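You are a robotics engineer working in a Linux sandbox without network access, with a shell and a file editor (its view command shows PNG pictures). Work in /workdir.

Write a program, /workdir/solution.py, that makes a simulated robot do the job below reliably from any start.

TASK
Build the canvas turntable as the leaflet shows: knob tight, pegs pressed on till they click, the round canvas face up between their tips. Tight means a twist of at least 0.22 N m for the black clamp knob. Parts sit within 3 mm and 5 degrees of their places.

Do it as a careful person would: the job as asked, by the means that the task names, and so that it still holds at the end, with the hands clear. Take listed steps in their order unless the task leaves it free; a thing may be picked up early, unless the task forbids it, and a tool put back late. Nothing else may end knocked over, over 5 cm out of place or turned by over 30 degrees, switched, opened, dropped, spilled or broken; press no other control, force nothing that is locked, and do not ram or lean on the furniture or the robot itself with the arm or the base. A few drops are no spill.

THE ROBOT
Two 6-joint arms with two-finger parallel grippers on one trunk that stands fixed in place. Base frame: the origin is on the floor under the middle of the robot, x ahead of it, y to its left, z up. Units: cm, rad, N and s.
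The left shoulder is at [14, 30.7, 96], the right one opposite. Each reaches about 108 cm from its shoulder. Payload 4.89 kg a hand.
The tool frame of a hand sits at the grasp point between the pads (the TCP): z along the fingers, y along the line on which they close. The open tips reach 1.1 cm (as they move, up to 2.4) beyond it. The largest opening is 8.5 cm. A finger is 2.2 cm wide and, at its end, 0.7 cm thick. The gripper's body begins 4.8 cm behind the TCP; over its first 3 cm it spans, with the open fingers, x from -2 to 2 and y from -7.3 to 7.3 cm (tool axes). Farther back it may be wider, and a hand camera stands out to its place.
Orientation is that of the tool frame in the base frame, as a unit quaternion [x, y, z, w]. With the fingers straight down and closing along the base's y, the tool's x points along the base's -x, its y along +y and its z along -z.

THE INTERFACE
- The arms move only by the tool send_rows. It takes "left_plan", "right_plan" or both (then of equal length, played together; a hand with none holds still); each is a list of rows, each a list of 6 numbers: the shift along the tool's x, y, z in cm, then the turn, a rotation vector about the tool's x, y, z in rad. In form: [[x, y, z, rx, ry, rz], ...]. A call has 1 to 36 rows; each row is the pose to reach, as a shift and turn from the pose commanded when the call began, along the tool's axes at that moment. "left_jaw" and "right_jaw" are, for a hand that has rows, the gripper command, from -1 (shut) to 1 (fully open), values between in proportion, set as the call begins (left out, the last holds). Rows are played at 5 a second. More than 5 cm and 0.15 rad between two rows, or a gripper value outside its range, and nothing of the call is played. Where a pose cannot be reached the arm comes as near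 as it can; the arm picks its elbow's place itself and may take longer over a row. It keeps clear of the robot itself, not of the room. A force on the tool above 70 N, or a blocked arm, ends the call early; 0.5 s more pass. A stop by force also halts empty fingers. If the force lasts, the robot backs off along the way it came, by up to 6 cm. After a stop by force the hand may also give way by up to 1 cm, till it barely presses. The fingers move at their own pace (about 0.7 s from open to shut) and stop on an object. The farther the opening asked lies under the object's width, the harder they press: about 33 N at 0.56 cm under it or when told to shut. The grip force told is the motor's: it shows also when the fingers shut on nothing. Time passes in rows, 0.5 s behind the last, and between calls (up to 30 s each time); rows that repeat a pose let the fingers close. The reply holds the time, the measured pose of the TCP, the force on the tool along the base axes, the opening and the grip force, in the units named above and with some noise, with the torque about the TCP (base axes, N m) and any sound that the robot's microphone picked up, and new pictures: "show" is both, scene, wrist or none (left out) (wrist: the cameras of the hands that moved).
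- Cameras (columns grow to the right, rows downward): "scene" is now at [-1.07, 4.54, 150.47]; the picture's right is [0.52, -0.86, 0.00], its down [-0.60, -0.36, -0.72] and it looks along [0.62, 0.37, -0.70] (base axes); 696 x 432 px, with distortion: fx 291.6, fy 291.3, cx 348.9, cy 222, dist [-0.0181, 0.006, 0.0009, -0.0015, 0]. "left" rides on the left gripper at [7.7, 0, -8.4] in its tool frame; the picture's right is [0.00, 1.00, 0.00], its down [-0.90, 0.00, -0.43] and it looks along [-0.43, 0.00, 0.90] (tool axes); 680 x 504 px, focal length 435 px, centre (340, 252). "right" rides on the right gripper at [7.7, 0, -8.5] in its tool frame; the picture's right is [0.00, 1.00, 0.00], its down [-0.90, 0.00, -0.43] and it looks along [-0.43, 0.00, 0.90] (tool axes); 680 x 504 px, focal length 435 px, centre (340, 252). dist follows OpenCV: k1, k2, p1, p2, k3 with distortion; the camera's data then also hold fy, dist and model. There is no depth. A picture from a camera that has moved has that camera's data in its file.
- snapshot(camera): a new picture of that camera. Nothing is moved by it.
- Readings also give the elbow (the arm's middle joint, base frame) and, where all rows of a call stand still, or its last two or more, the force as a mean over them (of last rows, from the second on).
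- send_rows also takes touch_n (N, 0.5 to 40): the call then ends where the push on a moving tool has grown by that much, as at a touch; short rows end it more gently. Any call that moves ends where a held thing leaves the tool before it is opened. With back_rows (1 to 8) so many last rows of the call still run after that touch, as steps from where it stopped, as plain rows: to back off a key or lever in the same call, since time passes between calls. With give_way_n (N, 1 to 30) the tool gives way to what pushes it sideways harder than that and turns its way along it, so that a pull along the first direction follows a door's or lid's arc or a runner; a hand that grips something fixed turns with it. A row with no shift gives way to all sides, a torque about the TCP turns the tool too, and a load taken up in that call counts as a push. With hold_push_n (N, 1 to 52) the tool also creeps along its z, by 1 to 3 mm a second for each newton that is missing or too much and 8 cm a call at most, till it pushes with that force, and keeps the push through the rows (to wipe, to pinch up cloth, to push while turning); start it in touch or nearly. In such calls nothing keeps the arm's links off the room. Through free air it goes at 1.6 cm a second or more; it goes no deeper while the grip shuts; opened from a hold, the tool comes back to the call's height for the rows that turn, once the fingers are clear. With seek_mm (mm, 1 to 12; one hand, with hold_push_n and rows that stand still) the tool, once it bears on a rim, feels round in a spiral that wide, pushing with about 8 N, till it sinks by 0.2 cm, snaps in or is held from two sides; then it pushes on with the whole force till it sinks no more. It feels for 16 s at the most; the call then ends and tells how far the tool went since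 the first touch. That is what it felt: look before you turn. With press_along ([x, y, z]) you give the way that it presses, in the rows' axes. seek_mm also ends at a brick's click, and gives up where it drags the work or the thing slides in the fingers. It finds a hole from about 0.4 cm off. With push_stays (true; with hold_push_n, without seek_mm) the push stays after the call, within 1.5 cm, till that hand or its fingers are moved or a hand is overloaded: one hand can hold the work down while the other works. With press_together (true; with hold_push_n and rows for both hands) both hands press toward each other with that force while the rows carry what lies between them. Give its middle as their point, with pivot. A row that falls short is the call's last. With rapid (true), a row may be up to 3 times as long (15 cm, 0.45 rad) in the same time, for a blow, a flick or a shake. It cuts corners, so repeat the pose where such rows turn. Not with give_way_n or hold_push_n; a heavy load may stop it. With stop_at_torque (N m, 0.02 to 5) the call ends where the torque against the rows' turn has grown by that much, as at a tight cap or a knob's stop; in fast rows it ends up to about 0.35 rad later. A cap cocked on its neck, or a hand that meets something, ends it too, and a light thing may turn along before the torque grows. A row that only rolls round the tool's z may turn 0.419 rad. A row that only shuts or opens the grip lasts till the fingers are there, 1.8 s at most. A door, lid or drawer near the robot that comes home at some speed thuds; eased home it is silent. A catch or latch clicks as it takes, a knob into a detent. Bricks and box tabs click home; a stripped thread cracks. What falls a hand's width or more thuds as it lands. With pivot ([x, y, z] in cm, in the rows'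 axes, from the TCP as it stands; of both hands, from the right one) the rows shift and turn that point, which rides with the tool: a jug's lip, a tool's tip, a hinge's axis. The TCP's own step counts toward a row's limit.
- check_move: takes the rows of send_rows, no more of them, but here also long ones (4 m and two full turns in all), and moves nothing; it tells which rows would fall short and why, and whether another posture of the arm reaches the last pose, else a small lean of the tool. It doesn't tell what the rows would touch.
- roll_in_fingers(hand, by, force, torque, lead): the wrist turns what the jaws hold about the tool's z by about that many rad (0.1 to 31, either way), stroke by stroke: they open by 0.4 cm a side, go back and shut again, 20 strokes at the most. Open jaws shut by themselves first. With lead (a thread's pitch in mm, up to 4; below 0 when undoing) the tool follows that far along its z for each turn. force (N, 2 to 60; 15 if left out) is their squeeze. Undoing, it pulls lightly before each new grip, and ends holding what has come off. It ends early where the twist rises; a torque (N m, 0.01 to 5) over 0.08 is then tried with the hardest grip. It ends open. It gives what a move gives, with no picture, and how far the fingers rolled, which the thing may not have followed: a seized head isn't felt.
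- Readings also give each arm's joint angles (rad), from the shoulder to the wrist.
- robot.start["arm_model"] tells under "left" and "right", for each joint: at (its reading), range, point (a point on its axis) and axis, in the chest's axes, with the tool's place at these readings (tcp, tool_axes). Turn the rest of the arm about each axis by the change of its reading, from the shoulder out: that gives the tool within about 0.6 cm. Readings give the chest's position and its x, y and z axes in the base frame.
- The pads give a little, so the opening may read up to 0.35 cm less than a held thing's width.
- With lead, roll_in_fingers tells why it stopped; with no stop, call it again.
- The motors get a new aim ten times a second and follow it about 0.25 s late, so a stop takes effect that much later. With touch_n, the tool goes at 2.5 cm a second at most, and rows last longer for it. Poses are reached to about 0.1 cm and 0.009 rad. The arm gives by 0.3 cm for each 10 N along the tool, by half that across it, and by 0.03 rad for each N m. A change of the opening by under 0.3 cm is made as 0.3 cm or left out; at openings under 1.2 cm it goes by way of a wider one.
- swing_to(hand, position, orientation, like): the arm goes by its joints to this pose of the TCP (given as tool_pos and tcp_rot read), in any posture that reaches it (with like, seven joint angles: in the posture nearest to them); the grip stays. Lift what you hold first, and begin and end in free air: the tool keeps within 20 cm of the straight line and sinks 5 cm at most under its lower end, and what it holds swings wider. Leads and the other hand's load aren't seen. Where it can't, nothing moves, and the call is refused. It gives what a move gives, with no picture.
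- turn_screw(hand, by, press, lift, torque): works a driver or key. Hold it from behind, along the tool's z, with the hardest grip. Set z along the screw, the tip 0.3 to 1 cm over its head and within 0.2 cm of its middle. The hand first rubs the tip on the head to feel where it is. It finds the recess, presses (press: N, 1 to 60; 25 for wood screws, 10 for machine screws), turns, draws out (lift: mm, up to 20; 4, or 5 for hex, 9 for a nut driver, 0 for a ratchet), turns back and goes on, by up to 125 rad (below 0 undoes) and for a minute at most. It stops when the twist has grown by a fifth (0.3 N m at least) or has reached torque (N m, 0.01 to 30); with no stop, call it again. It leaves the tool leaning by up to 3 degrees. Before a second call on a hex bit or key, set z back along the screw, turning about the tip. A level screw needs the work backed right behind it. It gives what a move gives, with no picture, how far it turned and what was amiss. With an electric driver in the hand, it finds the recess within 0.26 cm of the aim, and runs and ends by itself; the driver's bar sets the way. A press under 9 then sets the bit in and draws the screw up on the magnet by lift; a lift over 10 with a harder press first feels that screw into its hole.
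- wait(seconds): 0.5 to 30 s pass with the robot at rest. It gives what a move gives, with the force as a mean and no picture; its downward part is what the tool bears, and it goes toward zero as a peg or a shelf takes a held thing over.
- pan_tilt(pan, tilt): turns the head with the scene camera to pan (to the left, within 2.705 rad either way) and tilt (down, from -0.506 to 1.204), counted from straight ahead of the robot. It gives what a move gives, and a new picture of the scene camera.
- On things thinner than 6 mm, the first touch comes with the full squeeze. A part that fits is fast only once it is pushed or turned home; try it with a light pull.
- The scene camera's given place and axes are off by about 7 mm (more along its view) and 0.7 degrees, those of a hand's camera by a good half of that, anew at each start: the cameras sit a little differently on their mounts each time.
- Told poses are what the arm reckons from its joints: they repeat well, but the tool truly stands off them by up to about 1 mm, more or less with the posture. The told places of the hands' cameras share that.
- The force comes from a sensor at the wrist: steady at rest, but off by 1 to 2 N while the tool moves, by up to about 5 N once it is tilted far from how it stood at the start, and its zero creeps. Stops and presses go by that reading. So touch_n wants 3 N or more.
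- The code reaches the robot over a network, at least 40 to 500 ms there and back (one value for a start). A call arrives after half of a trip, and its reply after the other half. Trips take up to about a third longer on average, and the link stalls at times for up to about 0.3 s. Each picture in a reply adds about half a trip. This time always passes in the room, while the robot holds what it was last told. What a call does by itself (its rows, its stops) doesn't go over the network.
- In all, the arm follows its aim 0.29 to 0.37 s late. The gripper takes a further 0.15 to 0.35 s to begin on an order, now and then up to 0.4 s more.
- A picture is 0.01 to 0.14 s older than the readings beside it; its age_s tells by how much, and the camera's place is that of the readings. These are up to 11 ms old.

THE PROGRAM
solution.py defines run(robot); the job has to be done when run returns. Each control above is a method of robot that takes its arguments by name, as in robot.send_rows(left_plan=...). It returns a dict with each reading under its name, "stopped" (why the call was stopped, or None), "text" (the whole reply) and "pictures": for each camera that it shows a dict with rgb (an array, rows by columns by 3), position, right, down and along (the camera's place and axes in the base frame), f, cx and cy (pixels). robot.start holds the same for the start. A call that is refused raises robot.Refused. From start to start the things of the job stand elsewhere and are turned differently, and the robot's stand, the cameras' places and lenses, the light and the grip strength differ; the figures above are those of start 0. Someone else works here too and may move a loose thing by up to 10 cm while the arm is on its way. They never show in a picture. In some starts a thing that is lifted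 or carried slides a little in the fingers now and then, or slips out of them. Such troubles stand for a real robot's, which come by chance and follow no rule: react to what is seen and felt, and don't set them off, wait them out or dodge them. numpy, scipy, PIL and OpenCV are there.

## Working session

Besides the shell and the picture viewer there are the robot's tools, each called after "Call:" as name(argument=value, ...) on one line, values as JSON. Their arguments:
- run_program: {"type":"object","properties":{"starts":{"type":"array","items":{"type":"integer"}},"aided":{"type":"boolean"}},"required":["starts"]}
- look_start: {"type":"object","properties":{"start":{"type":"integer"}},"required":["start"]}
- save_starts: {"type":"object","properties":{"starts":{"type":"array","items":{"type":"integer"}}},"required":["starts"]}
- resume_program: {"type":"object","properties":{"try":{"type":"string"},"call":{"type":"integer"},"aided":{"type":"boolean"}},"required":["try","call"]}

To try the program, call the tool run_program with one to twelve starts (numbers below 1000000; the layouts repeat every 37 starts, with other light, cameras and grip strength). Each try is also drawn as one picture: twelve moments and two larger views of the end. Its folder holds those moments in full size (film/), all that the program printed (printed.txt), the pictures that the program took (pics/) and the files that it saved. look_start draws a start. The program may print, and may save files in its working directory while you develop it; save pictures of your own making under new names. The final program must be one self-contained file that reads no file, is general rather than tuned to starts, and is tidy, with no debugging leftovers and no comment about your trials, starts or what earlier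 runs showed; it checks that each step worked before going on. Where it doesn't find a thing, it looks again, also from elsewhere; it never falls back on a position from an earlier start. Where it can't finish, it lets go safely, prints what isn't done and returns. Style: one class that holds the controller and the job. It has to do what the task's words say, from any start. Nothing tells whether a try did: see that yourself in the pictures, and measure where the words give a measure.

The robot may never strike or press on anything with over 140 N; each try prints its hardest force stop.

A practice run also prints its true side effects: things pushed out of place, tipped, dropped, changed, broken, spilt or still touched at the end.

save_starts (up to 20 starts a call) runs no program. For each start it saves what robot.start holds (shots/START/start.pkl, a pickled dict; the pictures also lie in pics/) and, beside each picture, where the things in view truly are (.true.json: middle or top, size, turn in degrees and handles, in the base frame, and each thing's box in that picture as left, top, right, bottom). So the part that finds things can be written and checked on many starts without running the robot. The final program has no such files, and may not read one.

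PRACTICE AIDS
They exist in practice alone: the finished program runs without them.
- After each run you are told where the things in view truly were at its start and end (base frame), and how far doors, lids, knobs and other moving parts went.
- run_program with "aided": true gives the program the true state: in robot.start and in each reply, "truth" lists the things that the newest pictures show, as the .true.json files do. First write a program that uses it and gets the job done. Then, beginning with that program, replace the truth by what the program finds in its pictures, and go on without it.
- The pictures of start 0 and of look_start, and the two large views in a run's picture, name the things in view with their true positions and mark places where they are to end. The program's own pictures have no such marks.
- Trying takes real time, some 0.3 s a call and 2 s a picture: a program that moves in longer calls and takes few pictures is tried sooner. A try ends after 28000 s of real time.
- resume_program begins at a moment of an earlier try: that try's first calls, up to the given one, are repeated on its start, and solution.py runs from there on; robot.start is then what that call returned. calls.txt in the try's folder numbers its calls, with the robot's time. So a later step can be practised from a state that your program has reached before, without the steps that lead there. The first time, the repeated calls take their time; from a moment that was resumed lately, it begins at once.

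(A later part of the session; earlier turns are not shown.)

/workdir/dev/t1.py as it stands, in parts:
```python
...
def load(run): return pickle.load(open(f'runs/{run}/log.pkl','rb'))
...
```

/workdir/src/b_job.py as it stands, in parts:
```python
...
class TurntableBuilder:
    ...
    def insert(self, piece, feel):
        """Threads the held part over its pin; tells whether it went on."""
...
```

```bash
cd /workdir && cut -c1-260 runs/013_start47/trace.txt | sed -n 1,125p
```

```text
#1 t2.6 move<park_right_hand n9  r[41.98, -21.98, 108.0] F[-0.7, 0.5, 0.9] Mz-0.01 w8.51 j7 0.176
#2 t5.6 travel<overlook<find_foot n11 {'left_jaw': 1.0} l[48.05, 61.99, 110.22] F[-0.4, -0.1, 0.7] Mz0.01 w8.51 j7 0.154
#3 LOOK overlook<find_foot
#4 t9.7 travel<overlook<survey n14 {'left_jaw': 1.0} l[78.94, 29.87, 110.05] F[-0.3, 0.2, 0.1] Mz0.0 w8.51 j7 0.316
#5 LOOK overlook<survey
#6 t15.2 travel<overlook<survey n14 {'left_jaw': 1.0} l[51.54, 67.37, 110.38] F[0.0, -0.8, 0.4] Mz0.0 w8.51 j7 0.134
#7 LOOK overlook<survey
#8 t19.2 travel<calibrate<survey n7  l[45.11, 60.0, 97.12] F[-0.3, 0.0, 0.7] Mz-0.01 w8.51 j7 0.23
#9 LOOK calibrate<survey
#10 t22.8 travel<calibrate<survey n12  l[38.51, 64.64, 99.07] F[0.1, -0.1, -0.2] Mz-0.01 w8.51 j7 1.314
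#11 LOOK calibrate<survey
#12 t26.3 travel<calibrate<survey n11  l[35.82, 64.62, 88.25] F[-0.6, -0.4, 0.1] Mz0.0 w8.51 j7 2.463
#13 LOOK calibrate<survey
#14 t31.6 travel<calibrate<survey n21  l[38.99, 68.0, 84.15] F[0.2, -0.5, 0.0] Mz0.0 w8.51 j7 0.183
#15 LOOK calibrate<survey
#16 t35.8 travel<calibrate<survey n15  l[39.09, 64.94, 91.16] F[0.0, -0.3, 0.0] Mz-0.02 w8.51 j7 -1.272
#17 LOOK calibrate<survey
#18 t39.1 travel<calibrate<survey n11  l[28.99, 65.31, 97.14] F[0.2, -0.1, -0.5] Mz-0.02 w8.51 j7 -2.747
#19 LOOK calibrate<survey
    calibrate () -> None sup [0.63 0.87 0.9  0.65] [-0.21 -0.38 -0.52] [-0.02  0.38  0.18]
    survey () -> None sup [0.07 0.09 0.32 0.81] {'washer': [[41.7, 81.5, 75.8]], 'bearing': [[71.5, 32.0, 74.8]], 'platter': [[51.1, 73.6, 75.6]], 'arm': [[30.6, 69.5, 75.7], [39.5, 63.2, 75.7], [42.0, 58.1, 75.8], [35.7, 67.0, 75.7]], 'ring': [[77.2, 26.6, 74
#20 t49.0 travel<find<pick n22 {'left_jaw': 0.18} l[39.62, 81.32, 89.49] F[0.1, 0.3, 0.0] Mz-0.01 w5.06 j7 0.312
#21 t50.8 travel<find<pick n5 {'left_jaw': 0.18} l[41.09, 83.64, 88.36] F[-0.1, -0.6, 0.2] Mz0.0 w5.06 j7 0.717
#22 LOOK find<pick<add
    find (washer) -> P[41.71 81.58 75.7 ] yaw0.0 tilt0.0 sup [0.76 0.84 0.57 0.85] ([41.5, 81.5, 75.9], -45.0, 0)
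#23 t53.2 travel<pick<add n5  l[41.52, 81.58, 81.4] F[0.4, 0.0, 0.5] Mz-0.01 w5.06 j7 0.745
#24 LOOK pick<add
#25 t56.3 move<pick<add n10 {'touch_n': 5} l[41.48, 81.53, 77.93] F[-0.3, 0.3, 0.4] Mz0.0 w5.06 j7 0.745
#26 t58.4 set_opening<pick<add n1 {'left_jaw': -1.0} l[41.48, 81.53, 77.93] F[0.0, 0.5, 0.3] Mz0.01 w3.58 j7 0.745
#27 t60.5 move<pick<add n6  l[41.43, 81.54, 81.92] F[-0.1, -0.1, -0.9] Mz-0.02 w3.58 j7 0.744
#28 LOOK pick<add
    measure_grip (~) -> True sup [0.73 0.81] grip [-0.04  0.08  2.22] tilt [-1.6 -0.1] at [41.59 81.61 79.67] true ([41.4, 81.5, 79.9], -45.0, 0)
    pick (washer) -> True sup [0.85 0.74 0.73 0.81] 
#29 t65.2 travel<look_at_turntable<insert n18  l[69.44, 48.45, 89.99] F[-0.3, 0.3, 0.1] Mz-0.01 w3.58 j7 -0.312
#30 LOOK look_at_turntable<insert<add
    measure_grip (~) -> True sup [0.81 0.82] grip [-0.04  0.07  2.22] tilt [-1.6 -0.1] at [69.52 48.55 87.76] true ([69.4, 48.5, 88.0], -150.0, 0)
    follow (~) -> True sup [0.96] P[66.42 48.2  74.  ] yaw0.0 tilt0.0 true [([66.3, 48.2, 77.2], -68.0, 0)] 
    target (~ (washer 3.00 0.00 0.00)) -> P[66.42 48.2  77.  ] yaw0.0 tilt0.0 sup [] 
#31 t67.6 move<insert<add n6  l[66.23, 48.13, 83.12] F[-0.5, -0.5, -0.1] Mz-0.01 w3.58 j7 -0.335
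#32 LOOK insert<add
    measure_grip (~) -> True sup [0.77 0.78] grip [-0.04  0.07  2.22] tilt [-1.6 -0.1] at [66.34 48.23 80.9 ] true ([66.2, 48.2, 81.1], -151.0, 1)
#33 t73.7 insert<add n24 {'touch_n': 4} l[66.35, 48.1, 79.26] F[-0.6, -0.4, 0.3] Mz-0.02 w3.58 j7 -0.333 stopped in row 24 (left hand): the force on the tool changed by as much as was asked; the commanded pose now l
    insert ((washer 3.00 0.00 0.00)) -> True sup [0.82 0.96 0.77 0.78] 77.04
#34 t75.3 set_opening<release<add n1 {'left_jaw': 0.15} l[66.35, 48.1, 79.26] F[-0.6, -0.7, -0.2] Mz-0.02 w4.86 j7 -0.333
#35 t77.5 travel<seated<add n7  l[69.03, 48.18, 92.03] F[0.1, -0.8, -0.4] Mz-0.01 w4.86 j7 -0.309
#36 LOOK seated<add
    follow (~) -> True sup [0.89] P[66.44 48.18 74.  ] yaw0.0 tilt0.0 true [([66.3, 48.2, 77.2], -68.0, 0)] 
    seated ((washer 3.00 0.00 0.00)) -> True sup [0.89 0.87] [([66.3, 48.2, 77.2], -151.0, 0)]
===== washer@36
#37 t80.1 travel<find<pick n7 {'left_jaw': 0.08} l[73.81, 32.14, 87.39] F[0.0, 0.0, -0.3] Mz0.01 w4.54 j7 -0.002
#38 LOOK find<pick<add
    find (bearing) -> P[71.52 32.01 74.9 ] yaw0.0 tilt0.0 sup [0.79 0.83 0.82 0.83] ([71.4, 32.0, 75.4], -43.0, 0)
#39 t82.5 travel<pick<add n5  l[71.45, 32.0, 80.88] F[0.3, -0.4, 0.5] Mz0.01 w4.54 j7 -0.002
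#40 LOOK pick<add
#41 t85.4 move<pick<add n9 {'touch_n': 5} l[71.53, 32.08, 77.45] F[-0.2, -0.3, 0.4] Mz0.02 w4.54 j7 -0.002
#42 t87.7 set_opening<pick<add n1 {'left_jaw': -1.0} l[71.54, 32.08, 77.46] F[0.0, -0.6, -0.1] Mz0.0 w3.07 j7 -0.002
#43 t89.8 move<pick<add n6  l[71.49, 32.07, 81.41] F[-0.2, -0.3, -0.7] Mz-0.01 w3.07 j7 -0.002
#44 LOOK pick<add
    measure_grip (~) -> True sup [0.79 0.8 ] grip [0.04 0.07 2.56] tilt [-0.   0.1] at [71.5  32.15 78.82] true ([71.4, 32.1, 79.3], -42.0, 0)
    pick (bearing) -> True sup [0.83 0.73 0.79 0.8 ] 
#45 t92.7 travel<look_at_turntable<insert n9  l[69.06, 48.15, 90.03] F[0.0, -0.4, -0.4] Mz-0.01 w3.07 j7 -0.309
#46 LOOK look_at_turntable<insert<add
    measure_grip (~) -> True sup [0.83 0.84] grip [0.04 0.07 2.56] tilt [-0.   0.1] at [69.04 48.2  87.48] true ([68.9, 48.2, 88.0], -45.0, 0)
    follow (~) -> True sup [0.89] P[66.41 48.17 74.  ] yaw0.0 tilt0.0 true [([66.3, 48.2, 77.2], -68.0, 0)] 
    target (~ (bearing 3.40 0.00 0.00)) -> P[66.41 48.17 77.4 ] yaw0.0 tilt0.0 sup [] 
#47 t94.9 move<insert<add n5  l[66.37, 48.09, 83.5] F[0.3, 0.2, -0.3] Mz-0.02 w3.07 j7 -0.319
#48 LOOK insert<add
    measure_grip (~) -> True sup [0.79 0.8 ] grip [0.04 0.07 2.56] tilt [-0.   0.1] at [66.35 48.19 80.91] true ([66.2, 48.2, 81.4], -45.0, 0)
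#49 t98.2 insert<add n22 {'touch_n': 4} l[66.44, 48.11, 82.74] F[-0.1, 0.0, 1.1] Mz-0.01 w3.07 j7 -0.319 stopped in row 12 (left hand): the force on the tool changed by as much as was asked; the commanded pose now l
#50 t100.0 push<insert<add n5 {'hold_push_n': 12} l[66.48, 48.13, 82.55] F[-2.8, -1.4, 11.9] Mz0.01 w3.07 j7 -0.319
#51 t101.8 push<insert<add n5 {'hold_push_n': 12} l[66.48, 48.12, 82.54] F[-2.9, -1.4, 11.5] Mz0.01 w3.07 j7 -0.319
#52 t103.1 ease_off<insert<add n2  l[66.48, 48.12, 82.53] F[-1.4, -1.1, 5.2] Mz0.0 w3.07 j7 -0.319
    insert ((bearing 3.40 0.00 0.00)) -> True sup [0.84 0.89 0.79 0.8 ] 79.97
#53 t104.9 set_opening<release<add n1 {'left_jaw': 0.06} l[66.48, 48.13, 82.53] F[-0.3, -0.6, 0.1] Mz0.0 w4.51 j7 -0.319
#54 t107.0 travel<seated<add n6  l[69.02, 48.12, 91.84] F[-0.4, -0.6, -0.2] Mz-0.01 w4.51 j7 -0.309
#55 LOOK seated<add
    follow (~) -> True sup [0.6] P[66.42 48.19 74.  ] yaw0.0 tilt0.0 true [([66.3, 48.2, 77.2], -68.0, 0)] 
    seated ((bearing 3.40 0.00 0.00)) -> False sup [0.6  0.42] [([66.3, 48.2, 80.5], -45.0, 0)]
#56 t109.1 travel<press_home<add n5 {'left_jaw': -0.6} l[66.41, 48.18, 85.29] F[0.5, -0.2, 0.1] Mz0.01 w1.73 j7 -0.325
#57 t111.5 move<press_home<add n17 {'touch_n': 4} l[66.37, 48.16, 83.32] F[0.1, -0.5, 1.4] Mz0.0 w1.73 j7 -0.325 stopped in row 9 (left hand): the force on the tool changed by as much as was asked; the commanded pose now li
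#58 t114.0 push<press_home<add n8 {'hold_push_n': 8} l[66.36, 48.16, 83.32] F[-1.6, -0.6, 7.7] Mz0.01 w1.73 j7 -0.325
#59 t116.4 push<press_home<add n8 {'hold_push_n': 8} l[66.36, 48.16, 83.32] F[-1.4, -0.8, 7.8] Mz-0.02 w1.73 j7 -0.325
#60 t117.6 ease_off<press_home<add n2  l[66.36, 48.16, 83.32] F[0.0, -0.5, 3.2] Mz-0.01 w1.73 j7 -0.325
#61 t119.6 travel<seated<add n6  l[69.18, 48.21, 91.86] F[-0.4, -0.4, 0.0] Mz-0.03 w1.73 j7 -0.316
#62 LOOK seated<add
    follow (~) -> True sup [0.62] P[66.44 48.16 74.  ] yaw0.0 tilt0.0 true [([66.3, 48.2, 77.2], -68.0, 0)] 
    seated ((bearing 3.40 0.00 0.00)) -> False sup [0.62 0.39] [([66.3, 48.2, 80.5], -45.0, 0)]
===== bearing FAILED@62
#63 t122.6 travel<overlook<find n9 {'left_jaw': 1.0} l[78.4, 29.39, 110.13] F[-0.5, -0.4, 0.3] Mz-0.02 w8.51 j7 0.321
#64 LOOK overlook<find<pick
#65 t127.2 travel<find<pick n15 {'left_jaw': 0.08} l[64.92, 53.27, 87.53] F[0.4, -0.3, 0.7] Mz0.0 w4.64 j7 1.459
#66 LOOK find<pick<add
#67 t130.6 travel<overlook<find n11 {'left_jaw': 1.0} l[50.88, 66.95, 110.26] F[0.3, -0.5, -0.2] Mz-0.02 w8.51 j7 0.136
#68 LOOK overlook<find<pick
#69 t135.4 travel<find<pick n16 {'left_jaw': 0.08} l[70.44, 44.9, 87.45] F[-0.2, 0.2, 0.4] Mz-0.01 w4.64 j7 -0.974
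#70 LOOK find<pick<add
#71 t139.4 travel<overlook<find n14 {'left_jaw': 1.0} l[67.03, 48.68, 110.27] F[-0.2, -0.2, 0.1] Mz-0.01 w8.51 j7 0.271
#72 LOOK overlook<find<pick
#73 t142.2 travel<overlook<find n6 {'left_jaw': 1.0} l[55.71, 40.39, 110.13] F[0.4, -1.0, 0.0] Mz-0.03 w8.51 j7 0.346
#74 LOOK overlook<find<pick
#75 t145.7 travel<find<pick n10 {'left_jaw': 0.08} l[70.31, 51.1, 87.46] F[-0.2, -0.3, 0.0] Mz0.0 w4.64 j7 0.246
#76 LOOK find<pick<add
#77 t149.8 travel<overlook<find n14 {'left_jaw': 1.0} l[78.39, 12.11, 110.12] F[-0.1, -0.2, 0.8] Mz0.0 w8.51 j7 0.347
#78 LOOK overlook<find<pick
#79 t155.6 travel<overlook<find n21 {'left_jaw': 1.0} l[36.09, 71.12, 110.6] F[0.3, -0.3, 0.0] Mz-0.01 w8.51 j7 0.007
#80 LOOK overlook<find<pick
#81 t159.0 travel<overlook<find n10 {'left_jaw': 1.0} l[65.22, 64.89, 110.24] F[-0.2, -0.4, 0.4] Mz0.0 w8.51 j7 0.188
#82 LOOK overlook<find<pick
#83 t164.1 travel<find<pick n19 {'left_jaw': 0.08} l[67.82, 44.4, 87.51] F[0.2, 0.1, 0.7] Mz-0.01 w4.64 j7 -1.466
#84 LOOK find<pick<add
#85 t168.8 travel<overlook<find n17 {'left_jaw': 1.0} l[79.08, 42.28, 110.22] F[0.0, -0.3, 0.3] Mz-0.01 w8.51 j7 0.279
#86 LOOK overlook<find<pick
#87 t173.1 travel<find<pick n14 {'left_jaw': 0.08} l[66.75, 47.84, 87.52] F[-0.1, 0.0, 0.1] Mz0.0 w4.64 j7 -1.218
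#88 LOOK find<pick<add
#89 t177.3 travel<overlook<find n15 {'left_jaw': 1.0} l[65.96, 49.88, 110.22] F[-0.1, -0.4, 0.4] Mz-0.01 w8.51 j7 0.271
#90 LOOK overlook<find<pick
#91 t179.6 move<put_back<let_go n4  l[65.98, 49.95, 116.22] F[-0.4, -0.3, -0.4] Mz0.0 w8.51 j7 0.271
```

```bash
cd /workdir && for s in 38 42 51; do echo == $s; awk '/===== washer/{f=1} f{print} /===== bearing/{if(f) exit}' runs/013_start$s/trace.txt | cut -c1-230 | tail -n +10; done; ls runs/013_start47/pics | head -50
```

```text
== 38
#44 LOOK pick<add
    measure_grip (~) -> True sup [0.8  0.85] grip [0.02 0.06 2.54] tilt [-0.  0.] at [71.17 32.71 78.92] true ([71.2, 32.7, 79.4], -45.0, 0)
    pick (bearing) -> True sup [0.81 0.74 0.8  0.85] 
#45 t91.8 travel<look_at_turntable<insert n10  l[67.96, 53.51, 89.99] F[0.8, -1.2, 0.8] Mz0.01 w3.2 j7 -0.398
#46 LOOK look_at_turntable<insert<add
    measure_grip (~) -> True sup [0.79 0.84] grip [0.02 0.06 2.54] tilt [-0.  0.] at [67.96 53.53 87.47] true ([68.0, 53.5, 87.9], -34.0, 0)
    follow (~) -> True sup [0.87] P[65.13 53.38 74.  ] yaw0.0 tilt0.0 true [([65.2, 53.3, 77.2], -49.0, 0)] 
    target (~ (bearing 3.40 0.00 0.00)) -> P[65.13 53.38 77.4 ] yaw0.0 tilt0.0 sup [] 
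#47 t93.8 move<insert<add n5  l[65.18, 53.35, 83.46] F[0.4, -0.5, 0.7] Mz0.01 w3.2 j7 -0.414
#48 LOOK insert<add
    measure_grip (~) -> True sup [0.82 0.84] grip [0.02 0.06 2.54] tilt [-0.  0.] at [65.19 53.38 80.93] true ([65.2, 53.4, 81.4], -34.0, 0)
#49 t99.5 insert<add n22 {'touch_n': 4} l[65.09, 53.36, 79.93] F[0.7, -0.3, 1.9] Mz0.02 w3.2 j7 -0.414 stopped in row 22 (left hand): the force on the tool changed by as much as was asked; the commanded pose now l
    insert ((bearing 3.40 0.00 0.00)) -> True sup [0.84 0.87 0.82 0.84] 77.39
#50 t100.8 set_opening<release<add n1 {'left_jaw': 0.06} l[65.09, 53.36, 79.93] F[0.5, -0.6, 1.3] Mz0.01 w4.49 j7 -0.414
#51 t103.0 travel<seated<add n7  l[67.87, 53.43, 91.99] F[0.7, -0.9, -0.2] Mz-0.02 w4.49 j7 -0.4
#52 LOOK seated<add
    follow (~) -> True sup [0.83] P[65.12 53.42 74.  ] yaw0.0 tilt0.0 true [([65.2, 53.3, 77.2], -49.0, 0)] 
    seated ((bearing 3.40 0.00 0.00)) -> True sup [0.83 0.92] [([65.2, 53.3, 77.9], -34.0, 0)]
===== bearing@52
== 42
#44 LOOK pick<add
    measure_grip (~) -> True sup [0.81 0.58] grip [ 0.05 -0.11  2.51] tilt [-0.1 -0.1] at [71.98 32.05 78.9 ] true ([72.0, 32.2, 79.4], -46.0, 0)
    pick (bearing) -> True sup [0.8  0.7  0.81 0.58] 
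#45 t92.9 travel<look_at_turntable<insert n10  l[64.51, 51.84, 89.96] F[0.0, -0.3, -0.1] Mz-0.01 w3.21 j7 -0.393
#46 LOOK look_at_turntable<insert<add
    measure_grip (~) -> True sup [0.79 0.8 ] grip [ 0.05 -0.11  2.51] tilt [-0.1 -0.1] at [64.46 51.74 87.46] true ([64.5, 51.8, 88.0], -34.0, 0)
    follow (~) -> True sup [0.83] P[61.92 51.83 74.  ] yaw0.0 tilt0.0 true [([62.0, 51.9, 77.2], -50.0, 0)] 
    target (~ (bearing 3.40 0.00 0.00)) -> P[61.92 51.83 77.4 ] yaw0.0 tilt0.0 sup [] 
#47 t95.1 move<insert<add n5  l[61.94, 51.92, 83.43] F[0.5, 0.0, -0.1] Mz0.01 w3.21 j7 -0.41
#48 LOOK insert<add
    measure_grip (~) -> True sup [0.78 0.79] grip [ 0.05 -0.11  2.51] tilt [-0.1 -0.1] at [61.95 51.81 80.91] true ([62.0, 51.9, 81.4], -34.0, 0)
#49 t98.4 insert<add n22 {'touch_n': 4} l[61.97, 51.96, 82.74] F[0.3, -0.3, -0.5] Mz0.01 w3.21 j7 -0.412 stopped in row 11 (left hand): the force on the tool changed by as much as was asked; the commanded pose now l
#50 t100.2 push<insert<add n5 {'hold_push_n': 12} l[61.98, 51.93, 80.54] F[0.3, -0.6, 0.2] Mz0.01 w3.21 j7 -0.412
#51 t102.0 push<insert<add n5 {'hold_push_n': 12} l[61.99, 51.92, 79.9] F[-3.9, -1.1, 11.8] Mz0.02 w3.21 j7 -0.41
#52 t103.3 ease_off<insert<add n2  l[61.99, 51.92, 79.9] F[-2.2, -0.6, 5.0] Mz0.01 w3.21 j7 -0.41
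    insert ((bearing 3.40 0.00 0.00)) -> True sup [0.8  0.83 0.78 0.79] 77.39
#53 t105.2 set_opening<release<add n1 {'left_jaw': 0.06} l[61.99, 51.92, 79.9] F[-0.4, 0.1, -0.2] Mz0.01 w4.48 j7 -0.41
#54 t107.4 travel<seated<add n7  l[64.58, 51.85, 91.82] F[0.5, -0.1, -0.3] Mz-0.02 w4.48 j7 -0.398
#55 LOOK seated<add
    follow (~) -> True sup [0.82] P[61.95 51.85 74.  ] yaw0.0 tilt0.0 true [([62.0, 51.9, 77.2], -50.0, 0)] 
    seated ((bearing 3.40 0.00 0.00)) -> True sup [0.82 0.87] [([62.0, 51.9, 77.9], -35.0, 0)]
===== bearing@55
== 51
#55 LOOK pick<add
    measure_grip (~) -> True sup [0.78 0.81] grip [-0.01  0.01  2.53] tilt [ 0.1 -0.1] at [73.72 34.61 78.92] true ([73.5, 34.6, 79.4], -50.0, 0)
    pick (bearing) -> True sup [0.87 0.74 0.78 0.81] 
#56 t118.3 travel<look_at_turntable<insert n8  l[64.46, 45.43, 90.09] F[0.2, -0.3, -0.9] Mz0.0 w3.17 j7 -0.293
#57 LOOK look_at_turntable<insert<add
    measure_grip (~) -> True sup [0.82 0.83] grip [-0.01  0.01  2.53] tilt [ 0.1 -0.1] at [64.48 45.46 87.53] true ([64.3, 45.4, 88.1], -41.0, 1)
    follow (~) -> True sup [0.89] P[61.87 45.52 74.  ] yaw0.0 tilt0.0 true [([61.7, 45.5, 77.2], -40.0, 0)] 
    target (~ (bearing 3.40 0.00 0.00)) -> P[61.87 45.52 77.4 ] yaw0.0 tilt0.0 sup [] 
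#58 t121.0 move<insert<add n5  l[61.89, 45.48, 83.43] F[0.4, -0.2, -0.5] Mz0.01 w3.17 j7 -0.302
#59 LOOK insert<add
    measure_grip (~) -> True sup [0.78 0.83] grip [-0.02  0.01  2.53] tilt [ 0.1 -0.1] at [61.83 45.51 80.9 ] true ([61.6, 45.4, 81.4], -40.0, 0)
#60 t124.8 insert<add n22 {'touch_n': 4} l[61.9, 45.5, 82.71] F[0.3, 0.0, -0.5] Mz0.01 w3.17 j7 -0.302 stopped in row 12 (left hand): the force on the tool changed by as much as was asked; the commanded pose now l
#61 t126.7 push<insert<add n5 {'hold_push_n': 12} l[61.97, 45.55, 82.52] F[-2.7, -0.2, 11.3] Mz0.06 w3.13 j7 -0.3
#62 t128.7 push<insert<add n5 {'hold_push_n': 12} l[62.0, 45.55, 82.49] F[-2.1, -0.3, 10.7] Mz0.05 w3.13 j7 -0.3
#63 t130.0 ease_off<insert<add n2  l[62.0, 45.55, 82.49] F[0.6, 1.6, 3.8] Mz0.03 w3.13 j7 -0.3
    insert ((bearing 3.40 0.00 0.00)) -> True sup [0.83 0.89 0.78 0.83] 79.96
#64 t132.0 set_opening<release<add n1 {'left_jaw': 0.06} l[62.0, 45.55, 82.49] F[-0.3, -0.1, 0.0] Mz0.01 w4.54 j7 -0.3
#65 t134.1 travel<seated<add n6  l[64.5, 45.51, 91.81] F[-0.4, -0.2, -0.7] Mz0.02 w4.54 j7 -0.298
#66 LOOK seated<add
    follow (~) -> True sup [0.58] P[61.84 45.55 74.  ] yaw0.0 tilt0.0 true [([61.7, 45.5, 77.2], -40.0, 0)] 
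    seated ((bearing 3.40 0.00 0.00)) -> False sup [0.58 0.37] [([61.7, 45.5, 80.5], -41.0, 1)]
#67 t136.7 travel<press_home<add n5 {'left_jaw': -0.6} l[61.87, 45.46, 85.31] F[-0.3, 0.7, 0.1] Mz0.01 w1.73 j7 -0.3
#68 t139.3 move<press_home<add n18 {'touch_n': 4} l[61.93, 45.47, 83.45] F[0.2, 0.4, 0.3] Mz0.01 w1.73 j7 -0.3 stopped in row 9 (left hand): the force on the tool changed by as much as was asked; the commanded pose now li
#69 t141.8 push<press_home<add n8 {'hold_push_n': 8} l[61.93, 45.47, 83.45] F[-1.5, 0.0, 7.8] Mz0.03 w1.73 j7 -0.3
#70 t144.4 push<press_home<add n8 {'hold_push_n': 8} l[61.93, 45.47, 83.45] F[-1.4, -0.3, 7.7] Mz0.02 w1.73 j7 -0.3
#71 t145.8 ease_off<press_home<add n2  l[61.93, 45.47, 83.45] F[-0.4, 0.2, 3.4] Mz0.01 w1.73 j7 -0.3
#72 t147.8 travel<seated<add n5  l[64.52, 45.57, 91.89] F[-0.5, 0.1, -0.6] Mz0.01 w1.73 j7 -0.298
#73 LOOK seated<add
    follow (~) -> True sup [0.59] P[61.85 45.52 74.  ] yaw0.0 tilt0.0 true [([61.7, 45.5, 77.2], -40.0, 0)] 
    seated ((bearing 3.40 0.00 0.00)) -> False sup [0.59 0.38] [([61.7, 45.5, 80.5], -41.0, 0)]
===== bearing FAILED@73
000_left.json
000_left.png
000_right.json
000_right.png
000_scene.json
000_scene.png
004_left.json
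004_left.png
006_left.json
006_left.png
009_left.json
009_left.png
011_left.json
011_left.png
014_left.json
014_left.png
016_left.json
016_left.png
019_left.json
019_left.png
021_left.json
021_left.png
024_left.json
024_left.png
028_left.json
028_left.png
030_left.json
030_left.png
035_left.json
035_left.png
038_left.json
038_left.png
040_left.json
040_left.png
045_left.json
045_left.png
048_left.json
048_left.png
050_left.json
050_left.png
055_left.json
055_left.png
058_left.json
058_left.png
060_left.json
060_left.png
069_left.json
069_left.png
078_left.json
078_left.png
```

```bash
cd /workdir && cat > dev/lg.py <<'EOF'
import pickle, sys, numpy as np, cv2
sys.path.insert(0,'/workdir')
def logs(run):
    out={}
    with open(f'/workdir/runs/{run}/log.pk','rb') as f:
        while True:
            try: e=pickle.load(f)
            except EOFError: break
            out[e['n']]=e
    return out
def rgb(e): return cv2.imdecode(e['pic']['png'],1)
def crop(e,point,half,scale):
    p=e['pic']; R=np.c_[p['right'],p['down'],p['along']]; cam=np.eye(4); cam[:3,:3]=R; cam[:3,3]=p['position']; cam=cam@e['state']['mount']
    l=(np.array(point)-cam[:3,3])@cam[:3,:3]; u=l[:2]/l[2]*p['f']+(p['cx'],p['cy'])
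    M=np.array([[scale,0,half*scale-u[0]*scale],[0,scale,half*scale-u[1]*scale]])
    return cv2.warpAffine(rgb(e),M,(2*half*scale,2*half*scale),flags=cv2.INTER_CUBIC)
def save(ims,name='/workdir/v.png',cols=3):
    h=max(i.shape[0] for i in ims); w=max(i.shape[1] for i in ims); rows=(len(ims)+cols-1)//cols
    o=np.zeros((rows*h,min(cols,len(ims))*w,3),np.uint8)
    for k,i in enumerate(ims): o[k//cols*h:k//cols*h+i.shape[0],k%cols*w:k%cols*w+i.shape[1]]=i
    cv2.imwrite(name,o[...,::-1])
EOF
python3 - <<'EOF'
import sys; sys.path.insert(0,'/workdir/dev')
from lg import *
L=logs('013_start47')
ims=[crop(L[n],(66.42,48.2,80.2),60,4) for n in (30,32,36,48,55,62)]
save(ims)
EOF
```

```text
(no output)
```

View /workdir/v.png

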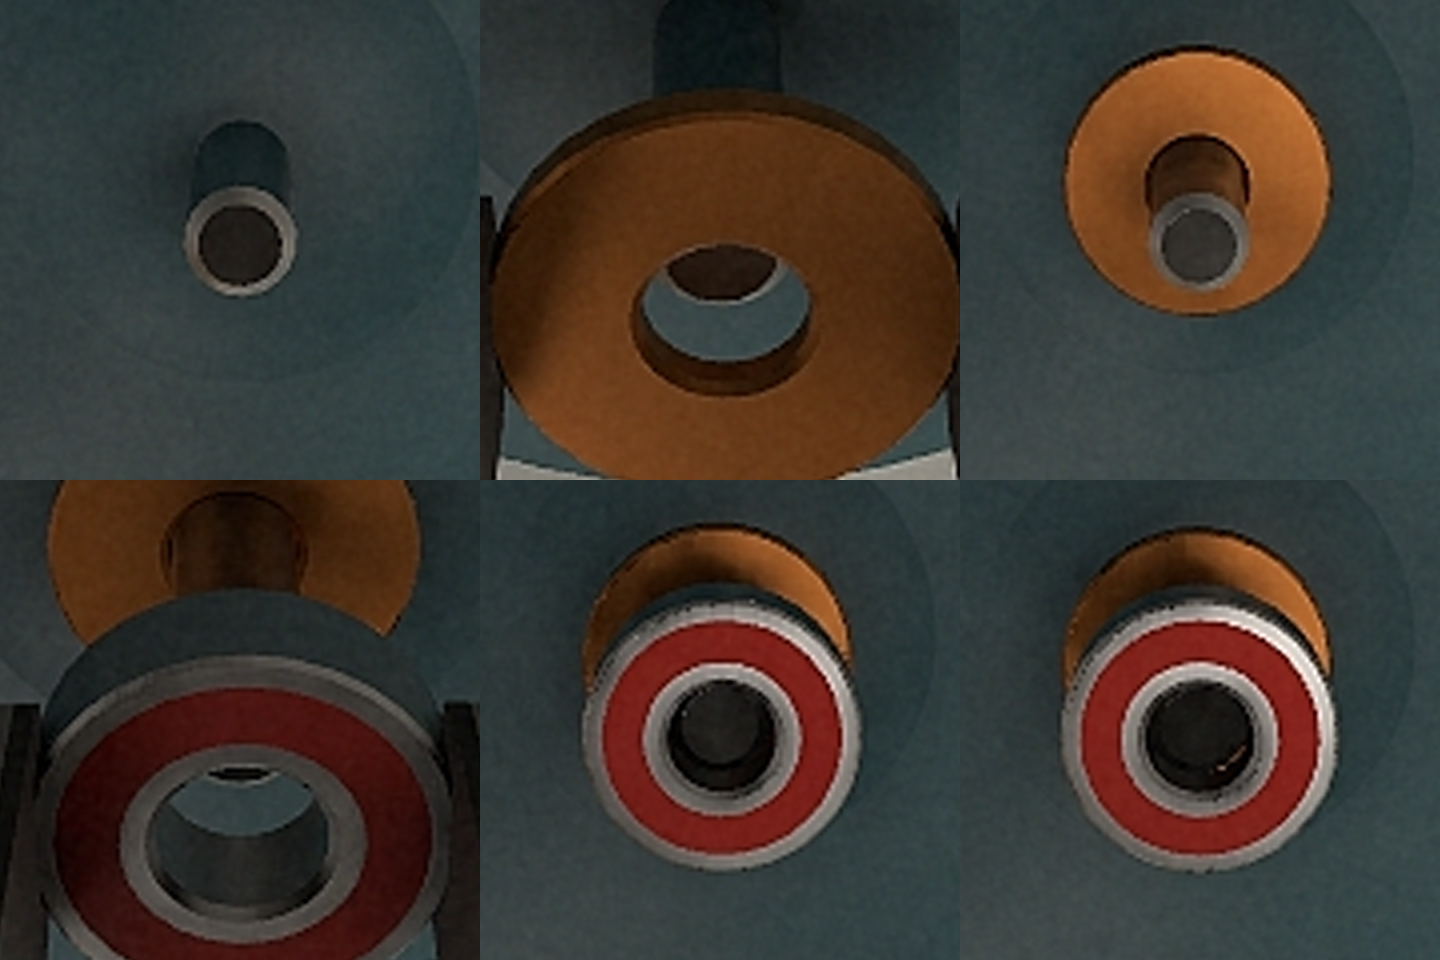

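```bash
cd /workdir && sed -n '/===== bearing/,/===== arm@129/p' runs/013_start38/trace.txt | cut -c1-250 | grep -v "LOOK"
```

```text
===== bearing@52
#53 t105.8 travel<find<pick n9 {'left_jaw': -0.06} l[53.71, 73.82, 96.36] F[0.4, -0.9, 0.2] Mz0.01 w3.96 j7 -0.379
    find (platter) -> P[52.63 73.3  75.7 ] yaw25.8 tilt0.0 sup [0.   0.   0.   0.81] ([52.7, 73.2, 78.7], -19.0, 0)
#55 t111.5 travel<pick<add n6  l[52.57, 73.26, 84.58] F[0.2, -0.4, 1.0] Mz0.02 w3.96 j7 -0.379
#57 t114.5 move<pick<add n10 {'touch_n': 5} l[52.59, 73.18, 81.15] F[0.6, -0.8, 0.8] Mz0.01 w3.96 j7 -0.379
#58 t115.8 set_opening<pick<add n1 {'left_jaw': -1.0} l[52.59, 73.18, 81.16] F[0.6, -0.9, 1.1] Mz0.01 w2.52 j7 -0.379
#59 t117.8 move<pick<add n6  l[52.57, 73.13, 85.09] F[1.1, -0.1, -2.8] Mz0.0 w2.52 j7 -0.379
    measure_grip (~) -> True sup [0.67 0.7 ] grip [-0.    0.06  5.46] tilt [0.1 0. ] at [52.59 73.22 79.67] true ([52.6, 73.2, 82.7], -19.0, 0)
    pick (platter) -> True sup [0.81 0.74 0.67 0.7 ] 
#61 t121.0 travel<look_at_turntable<insert n11  l[72.91, 55.3, 89.92] F[-0.1, 0.2, -3.3] Mz0.0 w2.52 j7 -0.155
    measure_grip (~) -> True sup [0.66 0.68] grip [-0.01  0.06  5.46] tilt [0.1 0. ] at [72.96 55.39 84.49] true ([73.0, 55.3, 87.5], -31.0, 0)
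    follow (~) -> True sup [0.72] P[65.14 53.44 74.  ] yaw13.2 tilt0.0 true [([65.2, 53.3, 77.2], -49.0, 0)] 
    target (~ (platter 4.40 0.00 0.00)) -> P[65.14 53.44 78.4 ] yaw13.2 tilt0.0 sup [] 
#63 t123.3 move<insert<add n6  l[65.03, 53.44, 86.39] F[0.5, -0.2, -1.9] Mz-0.01 w2.52 j7 -0.183
    measure_grip (~) -> True sup [0.65 0.68] grip [-0.    0.06  5.46] tilt [0.1 0. ] at [65.05 53.48 80.92] true ([65.1, 53.4, 84.0], -32.0, 0)
#65 t128.2 insert<add n18 {'touch_n': 4} l[65.14, 53.37, 83.86] F[0.3, 0.1, -1.5] Mz0.0 w2.52 j7 -0.182 stopped in row 18 (left hand): the force on the tool changed by as much as was asked; the commanded pose now l
    insert ((platter 4.40 0.00 0.00)) -> True sup [0.68 0.72 0.65 0.68] 78.4
#66 t129.6 set_opening<release<add n1 {'left_jaw': -0.08} l[65.14, 53.37, 83.86] F[0.5, 0.3, 0.8] Mz0.02 w3.96 j7 -0.182
#67 t131.5 travel<seated<add n6  l[67.74, 53.98, 94.8] F[-0.2, 0.6, 0.4] Mz-0.01 w3.96 j7 -0.178
    follow (~) -> True sup [0.73] P[65.16 53.44 74.  ] yaw13.0 tilt0.0 true [([65.2, 53.3, 77.2], -49.0, 0)] [([65.2, 53.4, 81.4], -32.0, 0)]
    seated ((platter 4.40 0.00 0.00)) -> True sup [0.73 0.78] [([65.2, 53.4, 81.4], -32.0, 0)]
===== platter@68
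#69 t134.4 travel<find<pick n9 {'left_jaw': -0.15} l[46.52, 58.65, 88.38] F[0.7, -1.2, 1.7] Mz0.0 w3.67 j7 0.183
    find (arm) -> P[45.16 56.88 75.7 ] yaw50.8 tilt0.0 sup [0.   0.   0.   0.81] ([45.8, 57.5, 76.6], 51.0, 0)
#71 t137.3 travel<pick<add n7  l[45.15, 56.69, 81.62] F[0.4, -0.2, 0.8] Mz0.0 w3.67 j7 0.202
#73 t140.1 move<pick<add n9 {'touch_n': 5} l[45.12, 56.82, 78.15] F[0.5, -0.4, 1.0] Mz0.0 w3.64 j7 0.199
#74 t141.7 set_opening<pick<add n1 {'left_jaw': -1.0} l[45.12, 56.81, 78.15] F[0.4, -0.4, 0.9] Mz0.0 w2.19 j7 0.199
#75 t143.6 move<pick<add n6  l[45.12, 56.83, 82.14] F[0.3, -0.2, -0.3] Mz0.0 w2.19 j7 0.199
    measure_grip (~) -> True sup [0.77 0.79] grip [0.03 0.07 2.45] tilt [-0.1 -0.2] at [45.08 56.95 79.7 ] true ([45.7, 57.6, 80.6], 51.0, 0)
    pick (arm) -> True sup [0.81 0.87 0.77 0.79] 
#77 t146.9 travel<look_at_turntable<insert n11  l[67.9, 57.61, 94.66] F[0.5, -0.7, 0.1] Mz0.01 w2.19 j7 0.56
    measure_grip (~) -> True sup [0.69 0.78] grip [-0.06  0.06  2.57] tilt [ 0.3 -0.2] at [67.87 57.83 92.11] true ([68.4, 58.4, 93.1], 58.0, 1)
    follow (~) -> True sup [0.77] P[65.13 53.47 74.  ] yaw13.1 tilt0.0 true [([65.2, 53.3, 77.2], -49.0, 0)] [([65.2, 53.4, 81.4], -32.0, 0)]
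    target (~ (arm 7.20 4.80 0.79)) -> P[67.67 57.55 81.2 ] yaw58.1 tilt0.0 sup [] 
#79 t149.1 move<insert<add n6  l[67.65, 57.31, 85.46] F[0.3, -0.6, 1.0] Mz0.01 w2.19 j7 0.552
    measure_grip (~) -> True sup [0.8  0.82] grip [-0.05  0.06  2.57] tilt [ 0.3 -0.2] at [67.66 57.53 82.91] true ([68.2, 58.2, 83.9], 58.0, 0)
#81 t153.3 insert<add n15 {'touch_n': 4} l[67.66, 57.35, 83.66] F[0.7, 0.1, 1.5] Mz0.02 w2.19 j7 0.552 stopped in row 15 (left hand): the force on the tool changed by as much as was asked; the commanded pose now l
    insert ((arm 7.20 4.80 0.79)) -> True sup [0.78 0.77 0.8  0.82] 81.09
#82 t154.4 set_opening<release<add n1 {'left_jaw': -0.18} l[67.66, 57.34, 83.66] F[0.5, 0.0, 0.9] Mz0.02 w3.52 j7 0.552
#83 t157.2 travel<seated<add n10  l[69.06, 56.13, 94.74] F[0.9, 0.6, 0.7] Mz0.0 w3.52 j7 -0.195
    follow (~) -> True sup [0.72] P[65.13 53.43 74.  ] yaw13.1 tilt0.0 true [([65.2, 53.3, 77.2], -49.0, 0)] [([65.2, 53.4, 81.4], -32.0, 0)]
    seated ((arm 7.20 4.80 0.79)) -> True sup [0.72 0.79] [([68.2, 58.2, 82.1], 58.0, 0)]
===== arm@84
#85 t160.2 travel<find<pick n10 {'left_jaw': -0.15} l[43.55, 63.46, 88.27] F[1.1, -0.4, 0.5] Mz0.01 w3.52 j7 0.049
    find (arm) -> P[42.09 61.7  75.7 ] yaw-129.3 tilt0.0 sup [0.   0.   0.   0.81] ([41.6, 60.9, 76.6], -129.0, 0)
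#87 t163.1 travel<pick<add n7  l[42.06, 61.6, 81.62] F[0.6, -0.7, 0.8] Mz0.02 w3.52 j7 0.058
#89 t165.9 move<pick<add n9 {'touch_n': 5} l[42.08, 61.63, 78.17] F[0.8, -0.4, 1.7] Mz-0.01 w3.52 j7 0.058
#90 t167.2 set_opening<pick<add n1 {'left_jaw': -1.0} l[42.08, 61.63, 78.18] F[1.0, -0.5, 1.6] Mz0.01 w2.19 j7 0.058
#91 t169.2 move<pick<add n6  l[42.04, 61.58, 82.15] F[0.6, 0.0, -0.4] Mz0.0 w2.19 j7 0.058
    measure_grip (~) -> True sup [0.78 0.83] grip [0.   0.07 2.48] tilt [0.  0.3] at [41.99 61.75 79.68] true ([41.5, 61.0, 80.6], -129.0, 0)
    pick (arm) -> True sup [0.81 0.83 0.78 0.83] 
#93 t172.6 travel<look_at_turntable<insert n12  l[65.34, 53.52, 94.72] F[-0.2, -0.5, -0.2] Mz-0.01 w2.19 j7 0.595
    measure_grip (~) -> True sup [0.73 0.82] grip [-0.02  0.07  2.54] tilt [-0.   0.3] at [65.28 53.69 92.18] true ([64.9, 52.8, 93.2], -122.0, 1)
    follow (~) -> True sup [0.8] P[65.12 53.43 74.  ] yaw13.0 tilt0.0 true [([65.2, 53.3, 77.2], -49.0, 0)] [([65.2, 53.4, 81.4], -32.0, 0)]
    target (~ (arm 7.20 4.80 3.93)) -> P[62.57 49.36 81.2 ] yaw-122.0 tilt0.0 sup [] 
#95 t175.1 move<insert<add n7  l[62.55, 49.24, 85.44] F[1.0, -0.1, 1.2] Mz0.0 w2.19 j7 0.649
    measure_grip (~) -> True sup [0.76 0.8 ] grip [-0.    0.06  2.54] tilt [-0.   0.3] at [62.52 49.43 82.91] true ([62.1, 48.6, 83.9], -122.0, 0)
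#97 t179.5 insert<add n15 {'touch_n': 4} l[62.65, 49.2, 83.66] F[1.8, -0.5, 1.8] Mz0.01 w2.19 j7 0.651 stopped in row 15 (left hand): the force on the tool changed by as much as was asked; the commanded pose now l
    insert ((arm 7.20 4.80 3.93)) -> True sup [0.82 0.8  0.76 0.8 ] 81.12
#98 t181.1 set_opening<release<add n1 {'left_jaw': -0.18} l[62.65, 49.2, 83.66] F[1.4, -0.4, 1.0] Mz0.01 w3.52 j7 0.651
#99 t183.8 travel<seated<add n10  l[66.49, 51.89, 94.76] F[0.6, -1.0, 0.0] Mz-0.01 w3.52 j7 -0.154
    follow (~) -> True sup [0.69] P[65.14 53.43 74.  ] yaw13.0 tilt0.0 true [([65.2, 53.3, 77.2], -49.0, 0)] [([65.2, 53.4, 81.4], -32.0, 0)]
    seated ((arm 7.20 4.80 3.93)) -> True sup [0.69 0.75] [([62.2, 48.5, 82.1], -122.0, 0), ([68.2, 58.2, 82.1], 58.0, 0)]
===== arm@100
#101 t187.1 travel<find<pick n11 {'left_jaw': -0.15} l[39.27, 66.95, 88.26] F[1.7, 0.6, 0.4] Mz0.01 w3.52 j7 -0.087
    find (arm) -> P[37.92 65.11 75.7 ] yaw-129.3 tilt0.0 sup [0.   0.   0.   0.82] ([37.5, 64.3, 76.6], -129.0, 0)
#103 t189.7 travel<pick<add n7  l[37.93, 65.03, 81.64] F[0.7, -0.1, 1.5] Mz0.0 w3.52 j7 -0.089
#105 t192.5 move<pick<add n9 {'touch_n': 5} l[37.95, 64.95, 78.08] F[1.1, -1.1, 1.0] Mz0.0 w3.52 j7 -0.087
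#106 t194.1 set_opening<pick<add n1 {'left_jaw': -1.0} l[37.95, 64.95, 78.09] F[1.2, -0.7, 1.4] Mz0.0 w2.19 j7 -0.087
#107 t196.1 move<pick<add n6  l[37.93, 64.94, 82.13] F[1.3, 0.0, -0.2] Mz-0.01 w2.19 j7 -0.087
    measure_grip (~) -> True sup [0.7  0.84] grip [-0.05  0.07  2.5 ] tilt [0.1 0.1] at [37.93 65.13 79.63] true ([37.4, 64.3, 80.6], -129.0, 0)
    pick (arm) -> True sup [0.82 0.83 0.7  0.84] 
#109 t198.9 travel<look_at_turntable<insert n16  l[53.59, 58.25, 92.63] F[0.8, 0.0, 0.8] Mz0.0 w0.0 j7 -0.541 heard: thud stopped in row 10 (left hand): the held thing left the tool; the commanded pose is now the measured one
#110 t201.0 travel<look_at_turntable<insert n7  l[65.43, 53.23, 94.82] F[0.8, -0.7, -0.3] Mz0.01 w0.0 j7 -0.972
    measure_grip (~) -> False sup [] LOST
    insert ((arm 7.20 4.80 2.36)) -> False sup [] None
===== arm FAILED@111
#112 t204.8 travel<find<pick n14 {'left_jaw': -0.15} l[34.01, 69.03, 88.37] F[0.3, -0.2, 1.1] Mz0.01 w3.6 j7 -0.232
    find (arm) -> P[32.58 67.1  75.7 ] yaw50.7 tilt0.0 sup [0.   0.   0.   0.81] ([33.3, 67.7, 76.6], 51.0, 0)
#114 t207.5 travel<pick<add n7  l[32.54, 66.97, 81.62] F[0.8, -0.6, 0.1] Mz0.0 w3.6 j7 -0.253
#116 t210.3 move<pick<add n9 {'touch_n': 5} l[32.55, 67.0, 78.15] F[0.3, 0.6, 0.7] Mz0.01 w3.6 j7 -0.253
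#117 t211.9 set_opening<pick<add n1 {'left_jaw': -1.0} l[32.56, 67.0, 78.15] F[-0.1, 0.5, 0.8] Mz0.01 w2.19 j7 -0.253
#118 t213.9 move<pick<add n6  l[32.56, 66.99, 82.16] F[0.6, -0.1, -1.0] Mz-0.01 w2.19 j7 -0.253
    measure_grip (~) -> True sup [0.71 0.8 ] grip [-0.08  0.06  2.51] tilt [-0.  0.] at [32.58 67.21 79.66] true ([33.2, 67.8, 80.6], 50.0, 0)
    pick (arm) -> True sup [0.81 0.8  0.71 0.8 ] 
#120 t218.1 travel<look_at_turntable<insert n16  l[69.6, 50.72, 94.67] F[1.2, 0.4, 0.1] Mz0.0 w2.19 j7 -0.888
    measure_grip (~) -> True sup [0.87 0.88] grip [-0.08  0.06  2.51] tilt [-0.  0.] at [69.64 50.65 92.17] true ([70.5, 50.2, 93.1], -32.0, 0)
    follow (~) -> True sup [0.68] P[65.1  53.42 74.  ] yaw13.1 tilt0.0 true [([65.2, 53.3, 77.2], -49.0, 0)] [([65.2, 53.4, 81.4], -32.0, 0)]
    target (~ (arm 7.20 4.80 5.50)) -> P[69.18 50.88 81.2 ] yaw-31.9 tilt0.0 sup [] 
#122 t220.3 move<insert<add n6  l[69.06, 50.95, 85.41] F[1.0, -0.6, 0.5] Mz0.01 w2.19 j7 -0.908
    measure_grip (~) -> True sup [0.87 0.88] grip [-0.08  0.06  2.51] tilt [-0.  0.] at [69.12 50.85 82.92] true ([69.9, 50.4, 83.9], -32.0, 1)
#124 t223.5 insert<add n15 {'touch_n': 4} l[69.14, 50.98, 84.67] F[0.2, -0.1, 1.2] Mz0.0 w2.19 j7 -0.908 stopped in row 11 (left hand): the force on the tool changed by as much as was asked; the commanded pose now l
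#125 t225.3 push<insert<add n5 {'hold_push_n': 12} l[69.2, 50.98, 83.6] F[1.4, -1.8, 12.0] Mz0.02 w2.19 j7 -0.906
#126 t226.4 ease_off<insert<add n2  l[69.19, 51.01, 83.61] F[1.2, -2.4, 5.8] Mz0.03 w2.19 j7 -0.908
    insert ((arm 7.20 4.80 5.50)) -> True sup [0.88 0.68 0.87 0.88] 81.1
#127 t228.2 set_opening<release<add n1 {'left_jaw': -0.18} l[69.19, 51.01, 83.62] F[0.3, -0.6, 1.6] Mz0.0 w3.52 j7 -0.908
#128 t230.9 travel<seated<add n10  l[69.76, 52.71, 94.59] F[1.1, 0.0, 0.2] Mz0.01 w3.52 j7 -0.148
    follow (~) -> True sup [0.7] P[65.1  53.43 74.  ] yaw13.5 tilt0.0 true [([65.2, 53.3, 77.2], -49.0, 0)] [([65.2, 53.4, 81.4], -31.0, 0)]
    seated ((arm 7.20 4.80 5.50)) -> True sup [0.7  0.75] [([70.0, 50.4, 82.1], -32.0, 0), ([62.2, 48.5, 82.1], -121.0, 0), ([68.1, 58.2, 82.1], 58.0, 0)]
===== arm@129
```

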